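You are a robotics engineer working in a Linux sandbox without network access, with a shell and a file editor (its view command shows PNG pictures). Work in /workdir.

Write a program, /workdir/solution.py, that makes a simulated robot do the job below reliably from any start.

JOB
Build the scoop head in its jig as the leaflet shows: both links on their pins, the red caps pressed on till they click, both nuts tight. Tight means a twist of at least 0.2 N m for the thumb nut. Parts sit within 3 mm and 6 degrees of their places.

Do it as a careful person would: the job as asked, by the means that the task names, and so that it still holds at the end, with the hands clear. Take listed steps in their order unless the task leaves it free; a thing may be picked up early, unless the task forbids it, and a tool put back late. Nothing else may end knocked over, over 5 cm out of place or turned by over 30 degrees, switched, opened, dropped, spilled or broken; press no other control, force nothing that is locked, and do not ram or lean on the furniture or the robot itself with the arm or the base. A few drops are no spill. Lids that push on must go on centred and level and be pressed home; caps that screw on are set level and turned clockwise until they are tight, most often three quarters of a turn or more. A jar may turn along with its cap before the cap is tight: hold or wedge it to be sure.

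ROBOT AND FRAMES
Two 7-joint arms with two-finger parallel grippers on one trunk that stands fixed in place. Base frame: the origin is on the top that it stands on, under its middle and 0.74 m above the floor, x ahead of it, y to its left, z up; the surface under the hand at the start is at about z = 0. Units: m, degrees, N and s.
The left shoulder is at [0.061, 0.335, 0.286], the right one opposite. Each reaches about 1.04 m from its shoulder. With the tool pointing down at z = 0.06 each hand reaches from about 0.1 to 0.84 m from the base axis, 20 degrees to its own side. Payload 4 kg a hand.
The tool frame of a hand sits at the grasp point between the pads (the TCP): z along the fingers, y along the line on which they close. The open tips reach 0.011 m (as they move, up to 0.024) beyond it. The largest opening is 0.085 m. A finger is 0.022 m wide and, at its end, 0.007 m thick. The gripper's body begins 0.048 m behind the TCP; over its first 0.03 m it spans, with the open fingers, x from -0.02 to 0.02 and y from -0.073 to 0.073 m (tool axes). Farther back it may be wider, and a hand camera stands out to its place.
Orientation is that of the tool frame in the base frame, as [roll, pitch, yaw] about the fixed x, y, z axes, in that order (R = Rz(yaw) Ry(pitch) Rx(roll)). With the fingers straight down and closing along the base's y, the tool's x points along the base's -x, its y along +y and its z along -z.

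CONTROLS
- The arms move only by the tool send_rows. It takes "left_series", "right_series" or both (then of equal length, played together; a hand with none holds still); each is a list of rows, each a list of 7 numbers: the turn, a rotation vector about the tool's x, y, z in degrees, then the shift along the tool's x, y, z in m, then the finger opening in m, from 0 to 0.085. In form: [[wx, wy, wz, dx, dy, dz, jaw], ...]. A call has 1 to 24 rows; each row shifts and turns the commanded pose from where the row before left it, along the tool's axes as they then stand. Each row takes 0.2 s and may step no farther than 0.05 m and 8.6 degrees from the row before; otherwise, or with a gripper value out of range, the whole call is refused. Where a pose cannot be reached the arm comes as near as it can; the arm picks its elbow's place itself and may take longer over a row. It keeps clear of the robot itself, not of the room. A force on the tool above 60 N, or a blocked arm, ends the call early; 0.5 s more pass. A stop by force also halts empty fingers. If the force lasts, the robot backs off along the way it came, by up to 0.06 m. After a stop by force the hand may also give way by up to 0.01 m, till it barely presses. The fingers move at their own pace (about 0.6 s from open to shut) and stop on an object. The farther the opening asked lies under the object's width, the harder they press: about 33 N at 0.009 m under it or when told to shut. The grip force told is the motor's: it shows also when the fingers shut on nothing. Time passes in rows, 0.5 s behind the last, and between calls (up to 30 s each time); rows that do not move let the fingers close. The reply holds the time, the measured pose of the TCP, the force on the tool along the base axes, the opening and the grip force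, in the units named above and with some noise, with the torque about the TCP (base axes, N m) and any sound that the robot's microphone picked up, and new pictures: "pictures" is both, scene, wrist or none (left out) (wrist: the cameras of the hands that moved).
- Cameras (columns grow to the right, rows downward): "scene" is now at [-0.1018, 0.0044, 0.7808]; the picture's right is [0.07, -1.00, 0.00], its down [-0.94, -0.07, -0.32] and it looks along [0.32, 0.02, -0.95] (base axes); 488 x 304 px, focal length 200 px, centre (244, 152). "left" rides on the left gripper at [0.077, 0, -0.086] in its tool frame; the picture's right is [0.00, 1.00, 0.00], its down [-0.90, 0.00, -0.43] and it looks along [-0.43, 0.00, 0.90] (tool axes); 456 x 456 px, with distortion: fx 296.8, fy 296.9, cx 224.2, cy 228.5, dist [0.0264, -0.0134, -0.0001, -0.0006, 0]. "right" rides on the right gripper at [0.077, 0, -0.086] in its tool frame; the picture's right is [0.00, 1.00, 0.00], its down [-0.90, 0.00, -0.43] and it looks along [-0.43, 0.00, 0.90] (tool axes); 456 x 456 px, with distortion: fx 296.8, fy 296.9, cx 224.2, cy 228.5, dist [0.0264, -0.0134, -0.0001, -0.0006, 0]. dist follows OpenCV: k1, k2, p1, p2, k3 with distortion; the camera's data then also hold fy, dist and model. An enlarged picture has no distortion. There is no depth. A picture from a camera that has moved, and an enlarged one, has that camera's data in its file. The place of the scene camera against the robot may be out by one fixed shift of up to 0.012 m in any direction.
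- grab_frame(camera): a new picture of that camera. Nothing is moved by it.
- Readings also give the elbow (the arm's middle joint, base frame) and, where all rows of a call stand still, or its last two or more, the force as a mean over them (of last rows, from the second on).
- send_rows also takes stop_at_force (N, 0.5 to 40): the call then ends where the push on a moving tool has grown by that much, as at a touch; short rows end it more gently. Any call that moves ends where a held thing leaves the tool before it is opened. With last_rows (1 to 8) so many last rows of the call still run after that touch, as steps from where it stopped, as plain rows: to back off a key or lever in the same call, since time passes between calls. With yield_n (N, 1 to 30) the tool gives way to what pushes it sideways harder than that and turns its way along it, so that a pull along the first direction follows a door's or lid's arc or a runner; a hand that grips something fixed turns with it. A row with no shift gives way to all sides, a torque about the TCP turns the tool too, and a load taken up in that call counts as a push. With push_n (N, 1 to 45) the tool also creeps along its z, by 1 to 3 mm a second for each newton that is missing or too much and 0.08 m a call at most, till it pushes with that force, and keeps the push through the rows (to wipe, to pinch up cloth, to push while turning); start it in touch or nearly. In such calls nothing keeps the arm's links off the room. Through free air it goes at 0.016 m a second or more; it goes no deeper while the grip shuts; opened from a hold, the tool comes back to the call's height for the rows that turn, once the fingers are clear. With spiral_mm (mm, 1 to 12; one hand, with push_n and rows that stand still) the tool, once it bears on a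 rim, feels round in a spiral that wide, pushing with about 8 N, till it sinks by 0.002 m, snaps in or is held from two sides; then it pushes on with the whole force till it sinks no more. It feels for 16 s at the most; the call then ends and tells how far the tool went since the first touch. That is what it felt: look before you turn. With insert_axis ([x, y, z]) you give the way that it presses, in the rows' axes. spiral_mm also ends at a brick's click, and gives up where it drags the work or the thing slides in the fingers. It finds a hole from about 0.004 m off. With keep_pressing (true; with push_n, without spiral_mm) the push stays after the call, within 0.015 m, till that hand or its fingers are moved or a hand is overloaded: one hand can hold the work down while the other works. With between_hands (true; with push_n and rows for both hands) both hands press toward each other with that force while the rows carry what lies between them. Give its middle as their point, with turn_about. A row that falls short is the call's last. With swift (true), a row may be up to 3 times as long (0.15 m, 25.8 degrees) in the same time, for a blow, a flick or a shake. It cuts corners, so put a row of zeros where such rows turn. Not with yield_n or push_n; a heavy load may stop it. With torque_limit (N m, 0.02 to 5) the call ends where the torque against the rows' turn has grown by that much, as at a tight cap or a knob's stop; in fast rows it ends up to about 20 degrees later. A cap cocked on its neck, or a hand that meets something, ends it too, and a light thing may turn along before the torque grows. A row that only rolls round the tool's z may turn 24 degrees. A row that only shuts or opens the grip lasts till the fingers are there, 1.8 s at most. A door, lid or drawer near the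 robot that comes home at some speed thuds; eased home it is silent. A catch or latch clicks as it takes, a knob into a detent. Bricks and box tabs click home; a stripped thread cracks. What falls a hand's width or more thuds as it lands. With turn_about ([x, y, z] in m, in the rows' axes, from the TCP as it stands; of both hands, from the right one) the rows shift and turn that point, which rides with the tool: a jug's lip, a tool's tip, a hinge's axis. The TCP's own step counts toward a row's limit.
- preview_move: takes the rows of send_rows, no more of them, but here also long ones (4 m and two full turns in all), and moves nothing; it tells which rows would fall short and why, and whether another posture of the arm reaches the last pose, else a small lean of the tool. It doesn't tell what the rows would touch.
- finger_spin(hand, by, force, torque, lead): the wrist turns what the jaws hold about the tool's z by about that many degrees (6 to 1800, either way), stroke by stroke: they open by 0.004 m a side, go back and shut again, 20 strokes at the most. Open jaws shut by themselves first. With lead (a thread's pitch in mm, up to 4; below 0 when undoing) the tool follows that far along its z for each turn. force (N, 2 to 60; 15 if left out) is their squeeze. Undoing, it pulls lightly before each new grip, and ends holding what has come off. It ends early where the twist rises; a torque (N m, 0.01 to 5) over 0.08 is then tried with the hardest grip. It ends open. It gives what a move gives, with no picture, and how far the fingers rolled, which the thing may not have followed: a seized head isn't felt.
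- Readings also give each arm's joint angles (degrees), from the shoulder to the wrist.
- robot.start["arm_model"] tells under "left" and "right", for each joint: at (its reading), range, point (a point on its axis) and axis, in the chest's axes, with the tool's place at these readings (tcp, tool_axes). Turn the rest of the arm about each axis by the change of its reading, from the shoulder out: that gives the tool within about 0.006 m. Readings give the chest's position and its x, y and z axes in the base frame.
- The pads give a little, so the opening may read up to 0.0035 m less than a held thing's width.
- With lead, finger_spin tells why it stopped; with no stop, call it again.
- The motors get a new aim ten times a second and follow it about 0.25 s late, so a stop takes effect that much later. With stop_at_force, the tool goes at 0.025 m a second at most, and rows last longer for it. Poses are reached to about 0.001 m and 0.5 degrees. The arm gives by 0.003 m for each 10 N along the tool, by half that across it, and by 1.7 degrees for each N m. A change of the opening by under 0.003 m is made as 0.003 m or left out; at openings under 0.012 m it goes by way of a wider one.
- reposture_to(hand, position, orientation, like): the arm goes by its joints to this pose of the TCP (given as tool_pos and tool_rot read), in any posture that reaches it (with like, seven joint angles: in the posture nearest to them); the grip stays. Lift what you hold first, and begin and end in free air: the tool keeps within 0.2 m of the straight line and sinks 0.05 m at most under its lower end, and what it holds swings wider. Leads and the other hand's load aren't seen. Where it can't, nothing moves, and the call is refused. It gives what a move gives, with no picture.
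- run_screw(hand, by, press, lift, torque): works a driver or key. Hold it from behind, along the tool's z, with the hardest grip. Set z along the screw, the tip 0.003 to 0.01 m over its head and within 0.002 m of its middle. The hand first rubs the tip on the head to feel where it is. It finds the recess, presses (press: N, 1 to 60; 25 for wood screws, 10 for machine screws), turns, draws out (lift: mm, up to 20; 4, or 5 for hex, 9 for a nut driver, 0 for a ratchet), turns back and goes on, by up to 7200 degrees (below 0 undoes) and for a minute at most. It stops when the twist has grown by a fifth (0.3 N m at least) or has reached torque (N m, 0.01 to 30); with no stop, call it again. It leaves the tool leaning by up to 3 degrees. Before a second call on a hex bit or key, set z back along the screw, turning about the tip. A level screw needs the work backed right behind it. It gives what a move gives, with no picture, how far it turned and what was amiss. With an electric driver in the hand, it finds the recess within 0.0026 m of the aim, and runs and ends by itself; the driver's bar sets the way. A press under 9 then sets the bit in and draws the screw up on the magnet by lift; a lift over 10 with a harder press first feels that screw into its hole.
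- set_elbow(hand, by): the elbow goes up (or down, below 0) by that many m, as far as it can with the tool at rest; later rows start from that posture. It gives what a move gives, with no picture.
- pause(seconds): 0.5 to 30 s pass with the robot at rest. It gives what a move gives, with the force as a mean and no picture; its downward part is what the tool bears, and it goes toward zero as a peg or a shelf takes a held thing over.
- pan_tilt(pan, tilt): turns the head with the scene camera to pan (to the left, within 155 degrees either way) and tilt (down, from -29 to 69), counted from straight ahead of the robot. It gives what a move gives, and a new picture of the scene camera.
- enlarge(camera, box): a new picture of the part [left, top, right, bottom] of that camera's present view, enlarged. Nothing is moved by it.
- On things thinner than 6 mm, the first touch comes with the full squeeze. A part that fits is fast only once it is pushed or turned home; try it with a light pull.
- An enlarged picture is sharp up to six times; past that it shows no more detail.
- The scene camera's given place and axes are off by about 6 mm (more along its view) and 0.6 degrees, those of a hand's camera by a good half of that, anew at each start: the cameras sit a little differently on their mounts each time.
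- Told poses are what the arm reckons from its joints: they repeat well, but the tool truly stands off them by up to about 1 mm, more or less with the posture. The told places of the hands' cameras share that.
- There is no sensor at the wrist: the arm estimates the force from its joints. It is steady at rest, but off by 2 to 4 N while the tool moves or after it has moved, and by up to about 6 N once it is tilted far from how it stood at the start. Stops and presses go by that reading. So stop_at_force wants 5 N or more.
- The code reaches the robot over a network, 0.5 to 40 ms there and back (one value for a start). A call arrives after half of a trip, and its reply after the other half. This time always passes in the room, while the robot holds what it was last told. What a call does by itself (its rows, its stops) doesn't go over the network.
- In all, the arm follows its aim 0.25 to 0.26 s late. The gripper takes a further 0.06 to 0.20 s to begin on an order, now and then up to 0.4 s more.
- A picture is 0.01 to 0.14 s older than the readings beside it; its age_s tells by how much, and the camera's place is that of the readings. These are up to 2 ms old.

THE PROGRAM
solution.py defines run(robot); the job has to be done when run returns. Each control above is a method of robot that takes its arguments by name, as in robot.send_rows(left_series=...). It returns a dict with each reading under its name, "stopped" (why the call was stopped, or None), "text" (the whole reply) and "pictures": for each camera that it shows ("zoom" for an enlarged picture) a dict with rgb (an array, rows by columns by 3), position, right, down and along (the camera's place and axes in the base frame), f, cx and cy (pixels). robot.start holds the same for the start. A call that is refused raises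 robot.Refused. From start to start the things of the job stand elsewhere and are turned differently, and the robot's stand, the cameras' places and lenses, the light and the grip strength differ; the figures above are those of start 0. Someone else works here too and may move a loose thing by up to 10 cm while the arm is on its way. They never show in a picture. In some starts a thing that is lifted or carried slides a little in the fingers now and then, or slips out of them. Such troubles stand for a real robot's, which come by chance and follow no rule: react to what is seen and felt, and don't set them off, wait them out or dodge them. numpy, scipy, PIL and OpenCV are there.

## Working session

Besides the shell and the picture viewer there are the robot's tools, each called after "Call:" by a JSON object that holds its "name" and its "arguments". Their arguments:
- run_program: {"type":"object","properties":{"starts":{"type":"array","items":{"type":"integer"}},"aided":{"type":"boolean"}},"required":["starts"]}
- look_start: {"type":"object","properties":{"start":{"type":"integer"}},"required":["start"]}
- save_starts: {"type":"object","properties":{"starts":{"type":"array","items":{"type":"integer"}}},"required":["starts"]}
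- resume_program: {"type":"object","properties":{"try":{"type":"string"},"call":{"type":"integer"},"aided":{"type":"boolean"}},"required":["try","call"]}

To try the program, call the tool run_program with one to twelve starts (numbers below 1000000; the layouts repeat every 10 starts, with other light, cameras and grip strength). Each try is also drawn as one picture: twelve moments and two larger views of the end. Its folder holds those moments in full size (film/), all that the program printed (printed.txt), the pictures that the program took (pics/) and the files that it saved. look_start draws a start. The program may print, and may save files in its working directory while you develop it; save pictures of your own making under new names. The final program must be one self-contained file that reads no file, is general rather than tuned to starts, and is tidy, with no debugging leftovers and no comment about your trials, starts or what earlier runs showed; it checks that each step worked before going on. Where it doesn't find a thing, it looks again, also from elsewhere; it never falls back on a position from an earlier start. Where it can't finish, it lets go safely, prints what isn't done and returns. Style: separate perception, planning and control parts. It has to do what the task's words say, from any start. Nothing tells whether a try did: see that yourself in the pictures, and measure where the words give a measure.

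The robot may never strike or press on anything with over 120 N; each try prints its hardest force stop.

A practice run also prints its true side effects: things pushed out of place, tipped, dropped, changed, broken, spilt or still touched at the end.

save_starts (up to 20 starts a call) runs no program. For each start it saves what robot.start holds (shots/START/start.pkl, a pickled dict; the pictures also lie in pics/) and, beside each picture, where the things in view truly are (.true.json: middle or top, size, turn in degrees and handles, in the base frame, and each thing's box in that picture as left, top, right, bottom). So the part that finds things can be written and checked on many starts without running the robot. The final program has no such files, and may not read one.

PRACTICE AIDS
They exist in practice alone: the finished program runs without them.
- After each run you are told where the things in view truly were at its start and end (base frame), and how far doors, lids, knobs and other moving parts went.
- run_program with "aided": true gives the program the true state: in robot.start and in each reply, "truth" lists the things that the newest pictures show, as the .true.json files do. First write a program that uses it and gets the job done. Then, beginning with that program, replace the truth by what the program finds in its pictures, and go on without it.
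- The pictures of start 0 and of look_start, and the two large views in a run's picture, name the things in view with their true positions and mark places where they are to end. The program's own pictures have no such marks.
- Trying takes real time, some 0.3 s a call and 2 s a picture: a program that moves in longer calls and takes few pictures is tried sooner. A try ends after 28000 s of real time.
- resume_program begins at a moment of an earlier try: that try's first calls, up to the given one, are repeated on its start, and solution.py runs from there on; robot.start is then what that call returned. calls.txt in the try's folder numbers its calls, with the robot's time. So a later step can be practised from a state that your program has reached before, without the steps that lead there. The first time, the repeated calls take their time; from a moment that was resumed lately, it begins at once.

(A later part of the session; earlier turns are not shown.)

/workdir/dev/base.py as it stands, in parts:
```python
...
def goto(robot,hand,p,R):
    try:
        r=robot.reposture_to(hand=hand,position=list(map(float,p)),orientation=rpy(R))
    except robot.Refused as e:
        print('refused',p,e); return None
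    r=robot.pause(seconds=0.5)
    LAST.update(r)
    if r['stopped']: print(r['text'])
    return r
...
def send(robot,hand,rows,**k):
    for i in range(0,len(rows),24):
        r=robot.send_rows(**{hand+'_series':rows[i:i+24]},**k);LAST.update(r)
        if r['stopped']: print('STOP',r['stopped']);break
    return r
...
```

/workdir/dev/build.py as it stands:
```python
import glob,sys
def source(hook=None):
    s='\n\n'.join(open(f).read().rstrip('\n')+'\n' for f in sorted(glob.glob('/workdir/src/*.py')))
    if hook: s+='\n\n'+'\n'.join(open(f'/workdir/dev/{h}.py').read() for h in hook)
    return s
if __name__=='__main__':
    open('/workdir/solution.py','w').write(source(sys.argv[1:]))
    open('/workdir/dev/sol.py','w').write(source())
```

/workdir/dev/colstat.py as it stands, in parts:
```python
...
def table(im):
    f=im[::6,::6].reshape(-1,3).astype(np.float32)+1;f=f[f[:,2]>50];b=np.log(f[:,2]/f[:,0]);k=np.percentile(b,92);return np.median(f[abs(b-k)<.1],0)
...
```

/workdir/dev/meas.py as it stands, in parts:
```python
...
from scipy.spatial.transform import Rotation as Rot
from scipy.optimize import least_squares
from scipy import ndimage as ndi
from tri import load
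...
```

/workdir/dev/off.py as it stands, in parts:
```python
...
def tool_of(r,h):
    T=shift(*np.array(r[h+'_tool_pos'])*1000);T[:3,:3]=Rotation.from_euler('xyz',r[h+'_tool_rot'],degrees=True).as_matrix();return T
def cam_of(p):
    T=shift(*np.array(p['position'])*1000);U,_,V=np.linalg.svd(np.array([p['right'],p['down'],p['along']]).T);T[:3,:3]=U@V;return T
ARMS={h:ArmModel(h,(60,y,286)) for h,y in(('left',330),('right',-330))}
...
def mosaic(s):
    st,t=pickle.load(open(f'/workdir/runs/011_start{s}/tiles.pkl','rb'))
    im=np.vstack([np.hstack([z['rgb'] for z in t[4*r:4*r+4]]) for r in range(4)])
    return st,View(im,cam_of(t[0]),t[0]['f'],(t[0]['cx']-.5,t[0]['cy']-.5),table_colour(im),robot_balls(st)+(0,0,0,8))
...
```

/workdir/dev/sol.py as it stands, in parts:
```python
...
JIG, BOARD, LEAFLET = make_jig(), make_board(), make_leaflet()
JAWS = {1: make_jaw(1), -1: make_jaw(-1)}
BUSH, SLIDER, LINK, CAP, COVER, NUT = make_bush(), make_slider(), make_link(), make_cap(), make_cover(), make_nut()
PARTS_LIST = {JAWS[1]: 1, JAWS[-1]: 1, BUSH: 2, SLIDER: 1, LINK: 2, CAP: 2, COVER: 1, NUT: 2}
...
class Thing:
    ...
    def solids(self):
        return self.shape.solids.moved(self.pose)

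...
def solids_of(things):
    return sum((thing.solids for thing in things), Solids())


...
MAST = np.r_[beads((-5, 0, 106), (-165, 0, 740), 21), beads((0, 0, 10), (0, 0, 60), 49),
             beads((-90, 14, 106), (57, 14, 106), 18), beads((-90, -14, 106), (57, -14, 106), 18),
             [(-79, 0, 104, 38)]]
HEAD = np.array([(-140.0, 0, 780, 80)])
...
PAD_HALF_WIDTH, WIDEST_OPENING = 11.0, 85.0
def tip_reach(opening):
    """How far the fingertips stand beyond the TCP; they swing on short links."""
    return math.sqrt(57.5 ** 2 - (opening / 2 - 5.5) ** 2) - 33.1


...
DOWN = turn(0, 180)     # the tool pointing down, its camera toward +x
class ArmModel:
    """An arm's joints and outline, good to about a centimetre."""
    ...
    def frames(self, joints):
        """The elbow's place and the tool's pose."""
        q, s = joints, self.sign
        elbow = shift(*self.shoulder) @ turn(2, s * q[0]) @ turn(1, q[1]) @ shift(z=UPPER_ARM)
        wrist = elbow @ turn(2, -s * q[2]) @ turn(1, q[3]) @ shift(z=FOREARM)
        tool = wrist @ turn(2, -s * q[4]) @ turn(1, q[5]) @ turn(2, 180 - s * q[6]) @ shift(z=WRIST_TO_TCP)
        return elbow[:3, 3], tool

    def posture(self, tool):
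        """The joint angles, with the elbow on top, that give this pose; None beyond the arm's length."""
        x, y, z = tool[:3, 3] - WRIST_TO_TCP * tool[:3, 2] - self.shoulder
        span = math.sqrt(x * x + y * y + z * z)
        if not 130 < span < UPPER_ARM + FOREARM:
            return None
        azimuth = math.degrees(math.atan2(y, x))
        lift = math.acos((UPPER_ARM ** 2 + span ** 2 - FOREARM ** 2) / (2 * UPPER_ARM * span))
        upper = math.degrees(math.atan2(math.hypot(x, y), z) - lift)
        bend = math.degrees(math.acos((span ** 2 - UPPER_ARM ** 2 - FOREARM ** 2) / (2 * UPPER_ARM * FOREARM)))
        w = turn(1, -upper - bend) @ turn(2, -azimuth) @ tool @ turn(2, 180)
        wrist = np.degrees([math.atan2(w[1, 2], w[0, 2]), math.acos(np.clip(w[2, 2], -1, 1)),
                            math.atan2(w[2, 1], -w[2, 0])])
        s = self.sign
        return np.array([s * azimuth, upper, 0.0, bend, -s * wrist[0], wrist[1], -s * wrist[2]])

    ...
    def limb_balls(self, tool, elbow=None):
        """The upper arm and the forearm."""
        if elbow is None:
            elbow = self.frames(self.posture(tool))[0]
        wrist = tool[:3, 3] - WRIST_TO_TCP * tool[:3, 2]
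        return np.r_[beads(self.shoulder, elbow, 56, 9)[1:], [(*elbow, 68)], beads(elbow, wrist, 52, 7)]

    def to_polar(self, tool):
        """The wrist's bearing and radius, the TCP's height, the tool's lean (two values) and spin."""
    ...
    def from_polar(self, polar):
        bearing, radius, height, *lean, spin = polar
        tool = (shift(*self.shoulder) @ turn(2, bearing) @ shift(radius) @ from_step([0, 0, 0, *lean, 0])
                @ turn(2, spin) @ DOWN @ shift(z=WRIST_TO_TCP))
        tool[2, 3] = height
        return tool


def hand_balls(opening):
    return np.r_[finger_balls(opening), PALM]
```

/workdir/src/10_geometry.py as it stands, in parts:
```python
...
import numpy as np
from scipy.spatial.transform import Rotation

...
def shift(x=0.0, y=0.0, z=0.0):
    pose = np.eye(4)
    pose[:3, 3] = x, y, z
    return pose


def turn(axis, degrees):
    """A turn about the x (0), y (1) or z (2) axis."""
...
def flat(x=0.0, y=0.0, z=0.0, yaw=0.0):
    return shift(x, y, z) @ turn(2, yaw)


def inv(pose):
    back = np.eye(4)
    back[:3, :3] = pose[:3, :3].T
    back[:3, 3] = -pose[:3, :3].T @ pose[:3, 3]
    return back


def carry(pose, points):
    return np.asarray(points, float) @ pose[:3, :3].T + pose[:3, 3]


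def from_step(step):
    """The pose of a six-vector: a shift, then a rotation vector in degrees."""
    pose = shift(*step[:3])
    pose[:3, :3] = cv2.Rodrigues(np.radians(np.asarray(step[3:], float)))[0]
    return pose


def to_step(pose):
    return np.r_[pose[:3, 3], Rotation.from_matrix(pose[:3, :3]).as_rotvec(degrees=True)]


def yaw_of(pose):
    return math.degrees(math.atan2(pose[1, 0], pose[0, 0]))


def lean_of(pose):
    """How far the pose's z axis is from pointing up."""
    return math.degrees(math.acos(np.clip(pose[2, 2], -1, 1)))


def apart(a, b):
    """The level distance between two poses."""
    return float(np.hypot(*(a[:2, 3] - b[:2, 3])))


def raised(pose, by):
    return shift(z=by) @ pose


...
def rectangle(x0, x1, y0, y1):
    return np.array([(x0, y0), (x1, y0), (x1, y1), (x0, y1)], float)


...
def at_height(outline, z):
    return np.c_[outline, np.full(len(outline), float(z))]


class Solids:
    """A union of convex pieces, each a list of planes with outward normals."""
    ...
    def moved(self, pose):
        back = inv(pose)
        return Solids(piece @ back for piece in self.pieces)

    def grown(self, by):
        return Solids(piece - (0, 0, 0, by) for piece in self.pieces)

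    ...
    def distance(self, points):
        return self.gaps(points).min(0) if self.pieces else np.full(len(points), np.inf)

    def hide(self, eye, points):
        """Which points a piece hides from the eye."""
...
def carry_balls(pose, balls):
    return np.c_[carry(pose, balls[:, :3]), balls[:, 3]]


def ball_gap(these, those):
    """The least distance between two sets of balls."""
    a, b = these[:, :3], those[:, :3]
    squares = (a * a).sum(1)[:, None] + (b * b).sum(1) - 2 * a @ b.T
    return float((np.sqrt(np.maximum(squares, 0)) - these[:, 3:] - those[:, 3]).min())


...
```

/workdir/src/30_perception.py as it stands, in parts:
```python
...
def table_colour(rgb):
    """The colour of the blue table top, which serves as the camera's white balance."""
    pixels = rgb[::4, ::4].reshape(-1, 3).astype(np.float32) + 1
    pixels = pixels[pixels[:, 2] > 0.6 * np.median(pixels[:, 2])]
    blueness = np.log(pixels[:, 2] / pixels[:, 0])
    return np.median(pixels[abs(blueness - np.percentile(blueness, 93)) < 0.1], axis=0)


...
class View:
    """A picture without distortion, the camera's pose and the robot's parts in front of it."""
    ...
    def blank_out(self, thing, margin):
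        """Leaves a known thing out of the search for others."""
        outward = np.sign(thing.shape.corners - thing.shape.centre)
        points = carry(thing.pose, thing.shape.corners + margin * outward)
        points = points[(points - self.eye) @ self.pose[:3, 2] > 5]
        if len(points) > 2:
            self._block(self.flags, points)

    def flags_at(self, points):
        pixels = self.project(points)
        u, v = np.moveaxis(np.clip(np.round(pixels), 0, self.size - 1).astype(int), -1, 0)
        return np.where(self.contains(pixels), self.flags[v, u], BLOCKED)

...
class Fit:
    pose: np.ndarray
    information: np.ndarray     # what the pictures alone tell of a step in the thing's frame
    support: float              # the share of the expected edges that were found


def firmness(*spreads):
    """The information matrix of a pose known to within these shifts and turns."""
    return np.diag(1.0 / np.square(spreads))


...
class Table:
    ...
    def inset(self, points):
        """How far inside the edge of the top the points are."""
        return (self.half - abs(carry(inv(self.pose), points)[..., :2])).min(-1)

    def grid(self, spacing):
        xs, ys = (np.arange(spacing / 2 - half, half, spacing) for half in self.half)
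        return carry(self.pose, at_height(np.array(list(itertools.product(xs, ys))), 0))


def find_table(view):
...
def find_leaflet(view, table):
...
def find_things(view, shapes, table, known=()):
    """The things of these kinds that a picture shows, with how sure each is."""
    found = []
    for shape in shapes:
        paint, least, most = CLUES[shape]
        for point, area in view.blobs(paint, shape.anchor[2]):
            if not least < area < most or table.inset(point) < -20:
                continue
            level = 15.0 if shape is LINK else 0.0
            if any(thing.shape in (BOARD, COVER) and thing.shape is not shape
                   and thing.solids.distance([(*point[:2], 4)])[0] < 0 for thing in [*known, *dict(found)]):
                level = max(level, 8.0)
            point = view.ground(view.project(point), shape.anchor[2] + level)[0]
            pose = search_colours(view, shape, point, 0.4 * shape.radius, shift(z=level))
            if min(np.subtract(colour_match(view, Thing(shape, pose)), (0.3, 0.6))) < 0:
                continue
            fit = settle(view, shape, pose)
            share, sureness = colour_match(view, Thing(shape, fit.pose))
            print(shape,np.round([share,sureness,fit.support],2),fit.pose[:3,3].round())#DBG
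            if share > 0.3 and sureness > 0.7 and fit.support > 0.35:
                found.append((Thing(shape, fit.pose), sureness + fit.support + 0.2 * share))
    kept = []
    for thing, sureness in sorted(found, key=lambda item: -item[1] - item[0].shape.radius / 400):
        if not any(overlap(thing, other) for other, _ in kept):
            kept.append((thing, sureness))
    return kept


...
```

```bash
cd /workdir; python3 - <<'E'
p='src/30_perception.py';s=open(p).read()
s=s.replace("            print(shape,np.round([share,sureness,fit.support],2),fit.pose[:3,3].round())#DBG\n","")
s=s.replace("if share > 0.3 and sureness > 0.7 and fit.support > 0.35:","if share > 0.3 and sureness > 0.7 and fit.support > (0.56 if shape in (NUT, SLIDER) else 0.35):")
s+='''

class Scene:
    """What is known of the table: the loose things on it and the parts already in the jig."""

    def __init__(self, view):
        self.table = find_table(view)
        self.leaflet = find_leaflet(view, self.table)
        self.jig = None
        self.loose = []
        self.fitted = {}        # by step, with poses in the jig's frame
        self.unseen = self.table.grid(20)

    def assembly(self, jig_pose=None):
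        jig_pose = self.jig.pose if jig_pose is None else jig_pose
        return [Thing(JIG, jig_pose)] + [Thing(part.shape, jig_pose @ part.pose) for part in self.fitted.values()]

    def of_kind(self, shape):
        return [thing for thing in self.loose if thing.shape is shape]

    def missing(self):
        fitted = [part.shape for part in self.fitted.values()]
        return [shape for shape, count in PARTS_LIST.items()
                if len(self.of_kind(shape)) + fitted.count(shape) < count]

    def forget_what_was_seen(self):
        self.unseen = self.table.grid(20)

    def update(self, view, jig_pose=None):
        """Replaces what was known of the part of the table that the picture shows."""
        if self.leaflet:
            view.blank_out(self.leaflet, 10)
        if self.jig is None:
            jigs = find_things(view, [JIG], self.table)
            self.jig = jigs[0][0] if jigs else None
        assembly = self.assembly(jig_pose) if self.jig else []
        for thing in assembly:
            view.blank_out(thing, 3)
        found = [thing for thing, _ in find_things(view, [BOARD, COVER, *(
            shape for shape in PARTS_LIST if shape is not COVER)], self.table, self.loose)]
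        cover = solids_of(thing for thing in found if thing.shape.height > 20)

        def still_believed(old):
            if any(new.shape is old.shape and math.dist(new.centre, old.centre) < 25 + old.shape.radius / 2
                   for new in found):
                return False
            points = carry(old.pose, old.shape.marks)
            return ((view.flags_at(points) == BLOCKED) | cover.grown(-1).hide(view.eye, points)).mean() > 0.1

        self.loose = [thing for thing in self.loose if still_believed(thing)] + found
        for shape, count in {**PARTS_LIST, BOARD: 2}.items():
            for stale in self.of_kind(shape)[:-count]:
                self.loose.remove(stale)
        spots = self.unseen[:, None] + at_height(rectangle(-15, 15, -15, 15), 10)
        self.unseen = self.unseen[(view.flags_at(spots) == BLOCKED).any(1) | cover.hide(view.eye, self.unseen)]


def calibrate(mount, jig_pose, sightings):
    """Finds how the camera sits on the hand, and where the jig is, from fits of the jig and the pads.

    Each sighting is the tool's pose, the fit, and the pose of the thing in the
    tool frame if that is known.
    """
    def errors(x):
        steps = [x[:6] / (3, 3, 3, 0.4, 0.4, 0.4), to_step(jig_pose @ from_step(x[6:]))[2:5] * (1, 0, 0)]
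        for tool, seen, whiten, in_tool in terms:
            expected = jig_pose @ from_step(x[6:]) if in_tool is None else tool @ in_tool
            steps.append(whiten @ to_step(inv(expected) @ tool @ mount @ from_step(x[:6]) @ seen))
        return np.concatenate(steps)

    wobble = np.linalg.inv(firmness(0.2, 0.2, 0.2, 0.05, 0.05, 0.05))
    terms = [(tool, seen, np.linalg.cholesky(np.linalg.inv(np.linalg.inv(information) + wobble)).T, in_tool)
             for tool, seen, information, in_tool in sightings]
    x = least_squares(errors, np.zeros(12), loss="soft_l1", f_scale=2.0).x
    return mount @ from_step(x[:6]), jig_pose @ from_step(x[6:])
'''
open(p,'w').write(s)
p='src/10_geometry.py';s=open(p).read()
s=s.replace("from scipy.spatial.transform","from scipy.optimize import least_squares\nfrom scipy.spatial.transform")
open(p,'w').write(s)
E
cat > src/50_planning.py <<'E'
SAFE_LEVEL = 112.0      # above the jig and all loose things


class Room:
    """What one arm has to keep clear of."""

    def __init__(self, arm, scene, other_arm, leave_out=(), jig_pose=None):
        self.arm, self.table = arm, scene.table
        self.balls = np.r_[MAST + (0, 0, 0, 10), HEAD, other_arm + (0, 0, 0, 15)]
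        self.tall = Solids()
        if scene.leaflet:
            behind = carry(inv(scene.table.pose), carry(scene.leaflet.pose, (0, 1000, 0)))
            side = abs(behind[:2]).argmax()
            wall = np.zeros((1, 4))
            wall[0, side], wall[0, 3] = -np.sign(behind[side]), scene.table.half[side] + 5
            self.tall = scene.leaflet.solids.grown(20) + Solids([wall]).moved(scene.table.pose)
        things = [thing for thing in scene.loose if thing not in leave_out]
        self.low = solids_of(things + (scene.assembly(jig_pose) if scene.jig else []))

    def clearance(self, tool, hand, elbow=None):
        """The room to spare from tall things; `hand` is the hand with its load, as balls."""
        hand = carry_balls(tool, hand)
        body = np.r_[hand, self.arm.limb_balls(tool, elbow)[2:]]
        return min(ball_gap(body, self.balls), ball_gap(hand, self.arm.column) - 8,
                   float((self.tall.distance(body[:, :3]) - body[:, 3]).min()),
                   float(self.table.inset(tool[:3, 3])) + 130)

    def low_clearance(self, tool, hand):
        """The distance from the jig and the loose things."""
        hand = carry_balls(tool, hand)
        hand = hand[hand[:, 2] - hand[:, 3] < SAFE_LEVEL + 20]
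        if not len(hand):
            return 50.0
        return float((self.low.distance(hand[:, :3]) - hand[:, 3]).min())

    def ease(self, tool, hand):
        """Above 0 where the arm can take this pose; the more the better."""
        slack = self.arm.slack(tool)
        return slack if slack < 0 else min(slack, self.clearance(tool, hand))


def lowest(tool, balls):
    return float((carry(tool, balls[:, :3])[:, 2] - balls[:, 3]).min())


def lifted(tool, hand, level=SAFE_LEVEL):
    """The pose, raised until the hand and its load are above that level."""
    return raised(tool, max(0.0, level - lowest(tool, hand)))


def leg_poses(arm, start, end, stride):
    """Poses from one polar place to another, no more than `stride` apart."""
    probe = [arm.from_polar(polar) for polar in np.linspace(start, end, 7)]
    steps = np.array([to_step(inv(a) @ b) for a, b in zip(probe, probe[1:])])
    length = max(np.linalg.norm(steps[:, :3], axis=1).max(), 5.5 * np.linalg.norm(steps[:, 3:], axis=1).max())
    return [arm.from_polar(polar) for polar in np.linspace(start, end, math.ceil(6 * length / stride) + 1)[1:]]


def find_route(room, start, goal, hand, stride):
    """A clear way through the air as a list of legs, each a list of poses; or None."""
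    arm = room.arm
    a, b = arm.to_polar(start), arm.to_polar(goal)
    least = min(0.0, room.ease(start, hand) - 1)
    least_low = min(10.0, room.low_clearance(start, hand) - 1, room.low_clearance(goal, hand) - 1)

    def candidates():
        yield [a, b]
        for height, radius, turn_first in itertools.product(
                (max(a[2], b[2]), 230, 320, 380), (None, 275, 360, 480, 620), (0, 1)):
            up, over = a.copy(), b.copy()
            up[2] = over[2] = max(height, a[2], b[2])
            if radius is None:
                yield [a, up, np.r_[up[:3], over[3:]] if turn_first else up, over, b]
            else:
                attitude = (over if turn_first else up)[3:]
                yield [a, up, np.r_[up[0], radius, up[2], attitude], np.r_[over[0], radius, up[2], attitude], over, b]

    verdicts = {}

    def clear_leg(here, there):
        key = here.tobytes(), there.tobytes()
        if key not in verdicts:
            poses = leg_poses(arm, here, there, 20)
            verdicts[key] = all(room.ease(pose, hand) >= least and room.low_clearance(pose, hand) >= least_low
                                for pose in poses[::-1])
        return verdicts[key]

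    for stops in candidates():
        legs = [(here, there) for here, there in zip(stops, stops[1:]) if abs(here - there).max() > 0.01]
        if all(clear_leg(*leg) for leg in legs):
            return [leg_poses(arm, *leg, stride) for leg in legs]
    return None


def hold_pose(shape, place, yaw, pitch):
    """The tool's pose in the frame of a part that it holds, leaning about its closing axis."""
    grip = shape.grip
    tip, depth = tip_reach(grip.width), grip.depth
    contact = np.array([0.0, tip - 0.6 * depth])
    if pitch:
        # The middle of the level line across the pad, that high above its lowest corner.
        s, c = math.sin(math.radians(abs(pitch))), math.cos(math.radians(pitch))
        rise = 0.6 * depth
        along_tip = min(2 * PAD_HALF_WIDTH, rise / s)
        contact = np.array([np.sign(pitch) * (PAD_HALF_WIDTH - along_tip / 2),
                            tip - (2 * rise - along_tip * s) / c / 2])
    point = shift(place, 0, grip.top - 0.4 * depth)
    return point @ turn(2, yaw) @ turn(1, pitch) @ DOWN @ shift(-contact[0], 0, -contact[1])


def holds(shape, pitches):
    """The ways to hold a part, each with a cost."""
    yaws = range(0, 360, 15) if not shape.symmetry else (0, 180)
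    for (rank, place), yaw, pitch in itertools.product(enumerate(shape.grip.places), yaws, pitches):
        cost = 4 * rank + abs(pitch) / 2 + (3 if yaw and shape in JAWS.values() else 0)
        yield hold_pose(shape, place, yaw, pitch), cost


def approach_ease(room, tool, opening, load=np.empty((0, 4)), least_gap=1.0):
    """How well the hand can come straight down to this pose, or below 0."""
    hand = hand_balls(opening)
    above = lifted(tool, np.r_[hand, load])
    ease = min(room.ease(tool, hand), room.ease(above, np.r_[hand, load]))
    if ease < 0:
        return ease
    gap = min(room.low_clearance(raised(tool, by), hand) for by in (0, 8, 20, 40))
    return min(ease, 25, 5 * (gap - least_gap))


@dataclass
class Plan:
    """A part, the arm that takes it and how, and the pose that the part is to be given."""
    part: Thing
    arm: ArmModel
    hold: np.ndarray
    opening: float
    goal: np.ndarray = None
    merit: float = 0.0


def grasps(room, part, pitches):
    """The grasps with which this arm can take a part where it lies."""
    for hold, cost in holds(part.shape, pitches):
        for play in (12, 6):
            opening = part.shape.grip.width + play
            ease = approach_ease(room, part.pose @ hold, opening)
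            if ease > 0:
                yield Plan(part, room.arm, hold, opening, merit=ease - cost + play / 2)
                break


def seat_turns(shape):
    return range(0, 360, shape.symmetry or 15)


def seat_ease(room, shape, pose, hold):
    load = carry_balls(inv(hold), shape.balls)
    return approach_ease(room, pose @ hold, shape.grip.width + 1, load, least_gap=-0.6)


def direct_plans(room, part, seat):
    """The ways for this arm to take a part from above and put it straight in its seat."""
    shape = part.shape
    if not shape.symmetry:
        upright = hold_pose(shape, 0, 0, 0)
        ease, yaw = max((seat_ease(room, shape, seat @ turn(2, yaw), upright), yaw) for yaw in seat_turns(shape))
    for plan in grasps(room, part, [0]):
        if shape.symmetry:
            ease, turned = max((seat_ease(room, shape, seat @ turn(2, yaw), plan.hold), yaw)
                               for yaw in seat_turns(shape))
        else:
            turned = yaw - yaw_of(plan.hold)
        if ease > 0:
            plan.goal, plan.merit = seat @ turn(2, turned), plan.merit + ease
            yield plan


def look_pose(mount, target, distance, yaw, pitch=0.0, roll=0.0, slant=8.0):
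    """The tool's pose from which the camera sees the target, `slant` away from along the tool."""
    tool = turn(2, yaw) @ turn(1, pitch) @ turn(0, roll) @ DOWN
    ray = np.array([-math.sin(math.radians(slant)), 0, math.cos(math.radians(slant))])
    return shift(*target) @ tool @ shift(*-(mount[:3, 3] + distance * ray))
E
cat > src/60_control.py <<'E'
# =============================================================================
# Control
# =============================================================================

class Trouble(Exception):
    """Something went wrong that another try may put right."""


class GiveUp(Exception):
    """The job cannot be finished."""


def camera_pose(picture):
    pose = shift(*1000 * np.asarray(picture["position"]))
    u, _, vt = np.linalg.svd(np.array([picture["right"], picture["down"], picture["along"]]).T)
    pose[:3, :3] = u @ vt
    return pose


class Hand:
    """One arm with its gripper and its camera."""

    AIM_STEP, AIM_TURN = 1.09, 0.5      # the arm takes its aims in steps of this size

    def __init__(self, rig, name):
        self.rig, self.name = rig, name
        start = rig.robot.start
        foot, shoulder = 1000 * (np.array(start["arm_model"][name]["point"][:2]) + start["chest position"])
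        self.model = ArmModel(name, (*foot[:2], shoulder[2]))
        self.read(start)
        picture = start["pictures"][name]
        self.told_mount = self.mount = inv(self.tool) @ camera_pose(picture)
        self.lens = picture["f"], np.array([picture["cx"], picture["cy"]]), len(picture["rgb"])
        self.table_colour = None
        self.opening = WIDEST_OPENING
        self.held = None        # a Thing with its pose in the tool frame
        self.jig = None         # the jig's pose as this arm reckons it

    def read(self, reply):
        value = lambda key: np.array(reply[f"{self.name}_{key}"], float)
        self.tool = shift(*1000 * value("tool_pos"))
        self.tool[:3, :3] = Rotation.from_euler("xyz", value("tool_rot"), degrees=True).as_matrix()
        self.joints, self.elbow = value("joint angles"), 1000 * value("elbow")
        self.force, self.torque, self.width = value("force"), value("torque"), 1000 * float(value("width"))

    @property
    def outline(self):
        """The hand and its load as balls in the tool frame."""
        balls = hand_balls(min(self.width, WIDEST_OPENING))
        return np.r_[balls, carry_balls(self.held.pose, self.held.shape.balls)] if self.held else balls

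    @property
    def body(self):
        return np.r_[self.model.column, self.model.limb_balls(self.tool, self.elbow),
                     carry_balls(self.tool, hand_balls(min(self.width, WIDEST_OPENING)))]

    # ---- moving ----

    def send(self, steps, **options):
        """Plays steps (shift, turn) in the tool's axes. Returns the reply to the last call."""
        rows = [[*map(float, step[3:]), *(float(mm) / 1000 for mm in step[:3]), self.opening / 1000]
                for step in steps]
        for first in range(0, len(rows), 24):
            reply = self.rig.call("send_rows", **{f"{self.name}_series": rows[first:first + 24]}, **options)
            if reply["stopped"]:
                break
        return reply

    def follow(self, poses, **options):
        return self.send([to_step(inv(a) @ b) for a, b in zip([self.tool] + poses, poses)], **options)

    def line(self, goal, stride=25.0, **options):
        step = to_step(inv(self.tool) @ goal)
        count = math.ceil(max(np.linalg.norm(step[:3]), 5.5 * np.linalg.norm(step[3:]), 0.01) / stride)
        return self.follow([self.tool @ from_step(step * (i + 1) / count) for i in range(count)], **options)

    def error_to(self, goal):
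        """The shift and the turn, about the base's axes, that are left to the goal."""
        return np.r_[goal[:3, 3] - self.tool[:3, 3], to_step(goal @ inv(self.tool))[3:]]

    def align(self, goal):
        """Comes as close to a pose nearby as the arm's steps allow."""
        self.line(goal, 10)
        steps = np.repeat([self.AIM_STEP, self.AIM_TURN], 3)
        for _ in range(3):
            error = self.error_to(goal)
            error = np.round(error / steps) * steps * (abs(error) > 0.6 * steps)
            if not error.any():
                break
            self.line(shift(*self.tool[:3, 3] + error[:3]) @ from_step([0, 0, 0, *error[3:]])
                      @ shift(*-self.tool[:3, 3]) @ self.tool)

    def lower(self, by, force, stride=5.0):
        """Goes straight down until it meets that force. Returns whether it did."""
        return bool(self.line(raised(self.tool, -by), stride, stop_at_force=force)["stopped"])

    def rise(self, level=SAFE_LEVEL, gently=0.0):
        if gently:
            self.line(raised(self.tool, gently), 4)
        goal = lifted(self.tool, self.outline, level)
        if goal[2, 3] > self.tool[2, 3] + 1:
            self.line(goal, 20)

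    def set_opening(self, opening):
        self.opening = float(np.clip(opening, 0, WIDEST_OPENING))
        return self.send([np.zeros(6)])

    def tidy_posture(self, room):
        """Brings the elbow back on top, which the plans count on, if there is room for that."""
        posture = self.model.posture(self.tool)
        if posture is None or abs(self.joints - posture).max() < 15:
            return True
        hand = self.outline
        least = min(0.0, room.clearance(self.tool, hand, self.elbow) - 3)
        for joints in np.linspace(self.joints, posture, 9)[1:-1]:
            elbow, tool = self.model.frames(joints)
            if room.clearance(tool, hand, elbow) < least or room.low_clearance(tool, hand) < 10:
                return False
        try:
            self.rig.call("reposture_to", hand=self.name, position=(self.tool[:3, 3] / 1000).tolist(),
                          orientation=Rotation.from_matrix(self.tool[:3, :3]).as_euler("xyz", degrees=True).tolist(),
                          like=posture.tolist())
        except self.rig.robot.Refused:
            return False
        return True

    def fly(self, route, room):
        """Follows a route through the air and checks that it got there."""
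        for leg in route:
            for part in np.array_split(np.arange(len(leg)), math.ceil(len(leg) / 14)):
                goal = leg[part[-1]]
                reply = self.follow([leg[i] for i in part])
                self.check_load()
                error = self.error_to(goal)
                if reply["stopped"] or np.linalg.norm(error[:3]) > 8 or np.linalg.norm(error[3:]) > 3:
                    raise Trouble(f"the {self.name} arm fell short on its way")
                self.tidy_posture(room)

    def check_load(self):
        if self.held and abs(self.width - self.held.shape.grip.width + 1) > 4:
            lost, self.held = self.held, None
            raise Trouble(f"the {lost.shape.name} slipped out")

    # ---- looking ----

    def picture(self, target=None, half_size=0.0):
        """A view of that much round a target, or of all that the camera sees."""
        focal, centre, size = self.lens
        half, middle = size // 2, np.array([size // 2] * 2)
        if target is not None:
            seen = carry(inv(self.tool @ self.mount), target)
            half = int(np.clip(focal * half_size / seen[2], size / 12, size / 2))
            middle = np.clip(centre + focal * seen[:2] / seen[2], half, size - half).astype(int)
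        box = [int(edge) for edge in (*middle - half, *middle + half)]
        picture = self.rig.robot.enlarge(camera=self.name, box=box)["pictures"]["zoom"]
        self.tool[:3, :3] = (camera_pose(picture) @ inv(self.told_mount))[:3, :3]
        own = carry_balls(self.tool, hand_balls(min(self.width, WIDEST_OPENING)) + (0, 0, 0, 1))
        others = np.r_[MAST, self.model.column, self.rig.other(self).body] + (0, 0, 0, 5)
        return View(picture["rgb"], self.tool @ self.mount, picture["f"],
                    (picture["cx"] - 0.5, picture["cy"] - 0.5), self.table_colour, np.r_[own, others])


class Rig:
    """The robot: its two hands and its head camera."""

    def __init__(self, robot):
        self.robot = robot
        self.hands = [Hand(self, "left"), Hand(self, "right")]

    def other(self, hand):
        return self.hands[hand is self.hands[0]]

    def call(self, control, **arguments):
        reply = getattr(self.robot, control)(**arguments)
        for hand in self.hands:
            hand.read(reply)
        return reply

    def rest(self):
        return self.call("pause", seconds=0.5)

    def overview(self):
        """The head camera's view, put together from enlarged tiles."""
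        height, width = self.robot.start["pictures"]["scene"]["rgb"].shape[:2]
        w, h = width // 4, height // 4
        tiles = [[self.robot.enlarge(camera="scene", box=[w * i, h * j, w * i + w, h * j + h])["pictures"]["zoom"]
                  for i in range(4)] for j in range(4)]
        rgb = np.vstack([np.hstack([tile["rgb"] for tile in row]) for row in tiles])
        first = tiles[0][0]
        balls = np.concatenate([MAST] + [hand.body for hand in self.hands]) + (0, 0, 0, 8)
        return View(rgb, camera_pose(first), first["f"], (first["cx"] - 0.5, first["cy"] - 0.5),
                    table_colour(rgb), balls)
E
python3 dev/build.py
cat > dev/t_plan.py <<'E'
from off import *
import re
SH={s.name:s for s in [JIG,BOARD,*PARTS_LIST]}
for s in range(10,20):
    st,v=mosaic(s);sc=Scene(v);sc.update(v);J=sc.jig.pose
    print(s,'jig',J[:2,3],round(yaw_of(J)),'missing',sc.missing(),'unseen',len(sc.unseen))
    seats={JAWS[1]:flat(0,14,21.3),JAWS[-1]:flat(0,-14,21.3),BUSH:flat(-125,0,52),SLIDER:flat(-45,0,52),LINK:flat(-12,24,61,20),CAP:flat(21,36,69),COVER:flat(0,0,71),NUT:flat(-75,0,79)}
    o=[];t0=time.time()
    for p in sc.loose:
        if p.shape is BOARD: continue
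        r=''
        for h,a in ARMS.items():
            room=Room(a,sc,ARMS['left' if h=='right' else 'right'].column,[p])
            d=list(direct_plans(room,p,J@seats[p.shape]))
            if d: r+=h[0].upper()+str(int(max(x.merit for x in d)))
            else:
                g=list(grasps(room,p,[0,15,-15,25,-25,35,-35,45,-45,55,-55]))
                if g: b=max(g,key=lambda x:x.merit);r+=f'({h[0]}{int(b.merit)}@{180-lean_of(b.hold):.0f})'
        o.append(f'{p.shape.name}:{r}')
    print('    ',' '.join(o),round(time.time()-t0,1))
E
cd dev; python3 t_plan.py
```

```text
10 jig [233.7  63.3] -91 missing [link] unseen 1080
     cover:L42R33 slider:L34R44 left jaw:(l31@0)(r5@15) link:L40(r1@45) right jaw:(l20@15)(r31@0) cap:L40R56 cap:L43R37 bush:L33(r5@35) nut:L29(r18@25) nut:(l18@25)R44 bush:(l8@45)R40 1.7
11 jig [ 237.5 -224.3] -90 missing [bush, link, cap, cover, nut] unseen 1122
     slider:L42R41 left jaw: right jaw:(l21@0)(r23@15) cap:L56(r5@25) nut:L46R42 bush:(l16@25)R46 link:L37R37 0.9
12 jig [198.9 102.6] -135 missing [link, cap] unseen 1277
     left jaw:(l31@0)(r28@0) slider:(l-5@55)R11 right jaw:(l22@0)(r23@0) cap:L47R56 nut:L36R53 bush:L31R26 nut:L27(r-1@15) cover:L34 bush:(l18@25)(r18@25) link:L38(r11@35) 1.5
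13 jig [414.3 -81.1] 0 missing [cover] unseen 963
     slider:(l-4@25)R44 left jaw:(l23@15)(r31@0) right jaw:(l31@0)(r11@35) cap:(l17@25)R33 link:(l1@45)(r23@15) bush:L37R47 link:(l-17@55)(r-17@55) nut:L56R50 cap:(l23@15)(r23@15) nut:L56(r10@35) bush:(r13@35) 2.1
14 jig [ 216.  -131.2] -89 missing [bush, link, nut] unseen 1145
     slider:(l13@35)R44 left jaw:(l10@15)(r7@45) cap:(l6@15)(r-5@25) cover:L56R31 right jaw:(l8@0)(r28@0) nut:(l9@15)R36 cap:L41R42 link:(l0@45)(r7@15) bush:L51(r9@35) 1.7
15 jig [ 235.8 -227.7] -90 missing [left jaw, bush, link, nut] unseen 1139
     slider:L40R38 right jaw:(l16@15)(r31@0) cover:(r17@25) link:L38R36 cap:(l14@15)R17 cap:(l5@45)(r23@15) nut:L49R41 bush:(l4@35)(r23@15) 1.6
16 jig [ 307.  -198.5] -45 missing [] unseen 1196
     slider:L37 cap:L46R34 left jaw:(l8@45)(r13@25) link:(l-4@15)R32 cover:R38 link:(l-9@55)R47 right jaw:(l22@15)(r0@15) cap:(l-2@25)R37 nut:L38R36 bush:L40R30 nut:(l18@25)R42 bush:(l23@15)R32 1.6
17 jig [ 233.1 -222.1] -90 missing [left jaw, link, nut] unseen 1157
     slider:L22R32 right jaw:(l28@0)(r31@0) nut:(l8@45)R36 cover:(l23@15)R20 cap:(l-3@45)R33 cap:(l-3@25)(r-3@25) link:(l13@35)R36 bush:(l23@15)(r8@45) bush:L33R27 2.3
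18 jig [ 216.5 -115. ] -90 missing [link] unseen 1188
     slider:L30R44 cover:L27(r8@45) left jaw:(l28@0)(r8@35) cap:(l23@15)(r19@15) right jaw:(l4@15) cap:(l18@25)R44 nut:(l12@35)R54 nut:L54R43 bush:(l13@15)(r19@15) bush:L51R27 link:(l11@35)R47 2.5
19 jig [224.8  71.5] -90 missing [link] unseen 1214
     slider:L27(r7@25) right jaw:(l23@15)(r31@0) cover:L40R46 link:(l-6@25)(r-8@55) cap:L31R33 cap:L55R47 left jaw:(l8@0)(r22@15) nut:(l10@35)R46 nut:(l14@15)(r17@15) bush:(l-5@35)(r-5@25) bush:L33(r11@35) 2.2
```

```bash
cd /workdir; ls; wc -l src/*.py; cat src/10_geometry.py
```

```text
dev
pics
runs
shots
solution.py
src
start0
  182 src/10_geometry.py
  336 src/20_models.py
  439 src/30_perception.py
   76 src/40_kinematics.py
  182 src/50_planning.py
  192 src/60_control.py
 1407 total
"""Builds the scoop head in its jig.

Lengths are in millimetres and angles in degrees; a pose is a 4 x 4 matrix.
The file has five parts: geometry, the models of things, perception, planning
and control. The job itself, in the leaflet's order, comes last.
"""
import itertools
import math
from dataclasses import dataclass
from functools import cached_property

import cv2
import numpy as np
from scipy.optimize import least_squares
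from scipy.spatial.transform import Rotation


# =============================================================================
# Geometry
# =============================================================================

def shift(x=0.0, y=0.0, z=0.0):
    pose = np.eye(4)
    pose[:3, 3] = x, y, z
    return pose


def turn(axis, degrees):
    """A turn about the x (0), y (1) or z (2) axis."""
    c, s = math.cos(math.radians(degrees)), math.sin(math.radians(degrees))
    i, j = (axis + 1) % 3, (axis + 2) % 3
    pose = np.eye(4)
    pose[i, i], pose[i, j], pose[j, i], pose[j, j] = c, -s, s, c
    return pose


def flat(x=0.0, y=0.0, z=0.0, yaw=0.0):
    return shift(x, y, z) @ turn(2, yaw)


def inv(pose):
    back = np.eye(4)
    back[:3, :3] = pose[:3, :3].T
    back[:3, 3] = -pose[:3, :3].T @ pose[:3, 3]
    return back


def carry(pose, points):
    return np.asarray(points, float) @ pose[:3, :3].T + pose[:3, 3]


def from_step(step):
    """The pose of a six-vector: a shift, then a rotation vector in degrees."""
    pose = shift(*step[:3])
    pose[:3, :3] = cv2.Rodrigues(np.radians(np.asarray(step[3:], float)))[0]
    return pose


def to_step(pose):
    return np.r_[pose[:3, 3], Rotation.from_matrix(pose[:3, :3]).as_rotvec(degrees=True)]


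def yaw_of(pose):
    return math.degrees(math.atan2(pose[1, 0], pose[0, 0]))


def lean_of(pose):
    """How far the pose's z axis is from pointing up."""
    return math.degrees(math.acos(np.clip(pose[2, 2], -1, 1)))


def apart(a, b):
    """The level distance between two poses."""
    return float(np.hypot(*(a[:2, 3] - b[:2, 3])))


def raised(pose, by):
    return shift(z=by) @ pose


def wrap(degrees):
    return (degrees + 180.0) % 360.0 - 180.0


def rectangle(x0, x1, y0, y1):
    return np.array([(x0, y0), (x1, y0), (x1, y1), (x0, y1)], float)


def circle(x, y, radius, count=16):
    angles = np.arange(count) * 2 * np.pi / count
    return np.c_[x + radius * np.cos(angles), y + radius * np.sin(angles)]


def at_height(outline, z):
    return np.c_[outline, np.full(len(outline), float(z))]


class Solids:
    """A union of convex pieces, each a list of planes with outward normals."""

    def __init__(self, pieces=()):
        self.pieces = list(pieces)

    @staticmethod
    def prism(outline, bottom, top):
        outline = np.asarray(outline, float)
        sides = np.roll(outline, -1, 0) - outline
        normals = np.c_[sides[:, 1], -sides[:, 0]] / np.hypot(*sides.T)[:, None]
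        normals *= np.sign(normals[0] @ (outline[0] - outline.mean(0)))
        walls = np.c_[at_height(normals, 0), -(normals * outline).sum(1)]
        return Solids([np.r_[walls, [(0, 0, 1, -top), (0, 0, -1, bottom)]]])

    def __add__(self, other):
        return Solids(self.pieces + other.pieces)

    def moved(self, pose):
        back = inv(pose)
        return Solids(piece @ back for piece in self.pieces)

    def grown(self, by):
        return Solids(piece - (0, 0, 0, by) for piece in self.pieces)

    @cached_property
    def _stack(self):
        starts = np.cumsum([0] + [len(piece) for piece in self.pieces[:-1]])
        return np.concatenate(self.pieces).astype(np.float32), starts

    def _heights(self, points):
        planes = self._stack[0]
        return planes[:, :3] @ np.asarray(points, np.float32).T + planes[:, 3:]

    def gaps(self, points):
        """A lower bound of the distance from each piece (rows) to each point."""
        return np.maximum.reduceat(self._heights(points), self._stack[1])

    def near(self, points, within):
        if not self.pieces:
            return self
        return Solids(itertools.compress(self.pieces, self.gaps(points).min(1) < within))

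    def distance(self, points):
        return self.gaps(points).min(0) if self.pieces else np.full(len(points), np.inf)

    def hide(self, eye, points):
        """Which points a piece hides from the eye."""
        if not self.pieces or not len(points):
            return np.zeros(len(points), bool)
        start = self._heights(points)
        slope = self._heights([eye]) - start
        cross = -start / np.where(slope == 0, 1e-9, slope)
        enter = np.maximum.reduceat(np.where(slope < 0, cross, 0), self._stack[1])
        leave = np.minimum.reduceat(np.where(slope >= 0, cross, 1), self._stack[1])
        return (np.maximum(enter, 0) < np.minimum(leave, 1)).any(0)


def beads(start, end, radius, count=None):
    """Balls (x, y, z, radius) strung along a line."""
    count = count or int(math.dist(start, end) / radius) + 2
    return np.c_[np.linspace(start, end, count), np.full(count, float(radius))]


def carry_balls(pose, balls):
    return np.c_[carry(pose, balls[:, :3]), balls[:, 3]]


def ball_gap(these, those):
    """The least distance between two sets of balls."""
    a, b = these[:, :3], those[:, :3]
    squares = (a * a).sum(1)[:, None] + (b * b).sum(1) - 2 * a @ b.T
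    return float((np.sqrt(np.maximum(squares, 0)) - these[:, 3:] - those[:, 3]).min())


def balls_hide(balls, eye, points):
    """Which points a ball hides from the eye."""
    if not len(balls) or not len(points):
        return np.zeros(len(points), bool)
    rays, centres = points - eye, balls[:, :3] - eye
    lengths = np.linalg.norm(rays, axis=1)[:, None]
    along = rays @ centres.T / lengths
    nearest = np.clip(along, 0, lengths)
    squares = (centres ** 2).sum(1) - 2 * along * nearest + nearest ** 2
    return (squares < balls[:, 3] ** 2).any(1)
```

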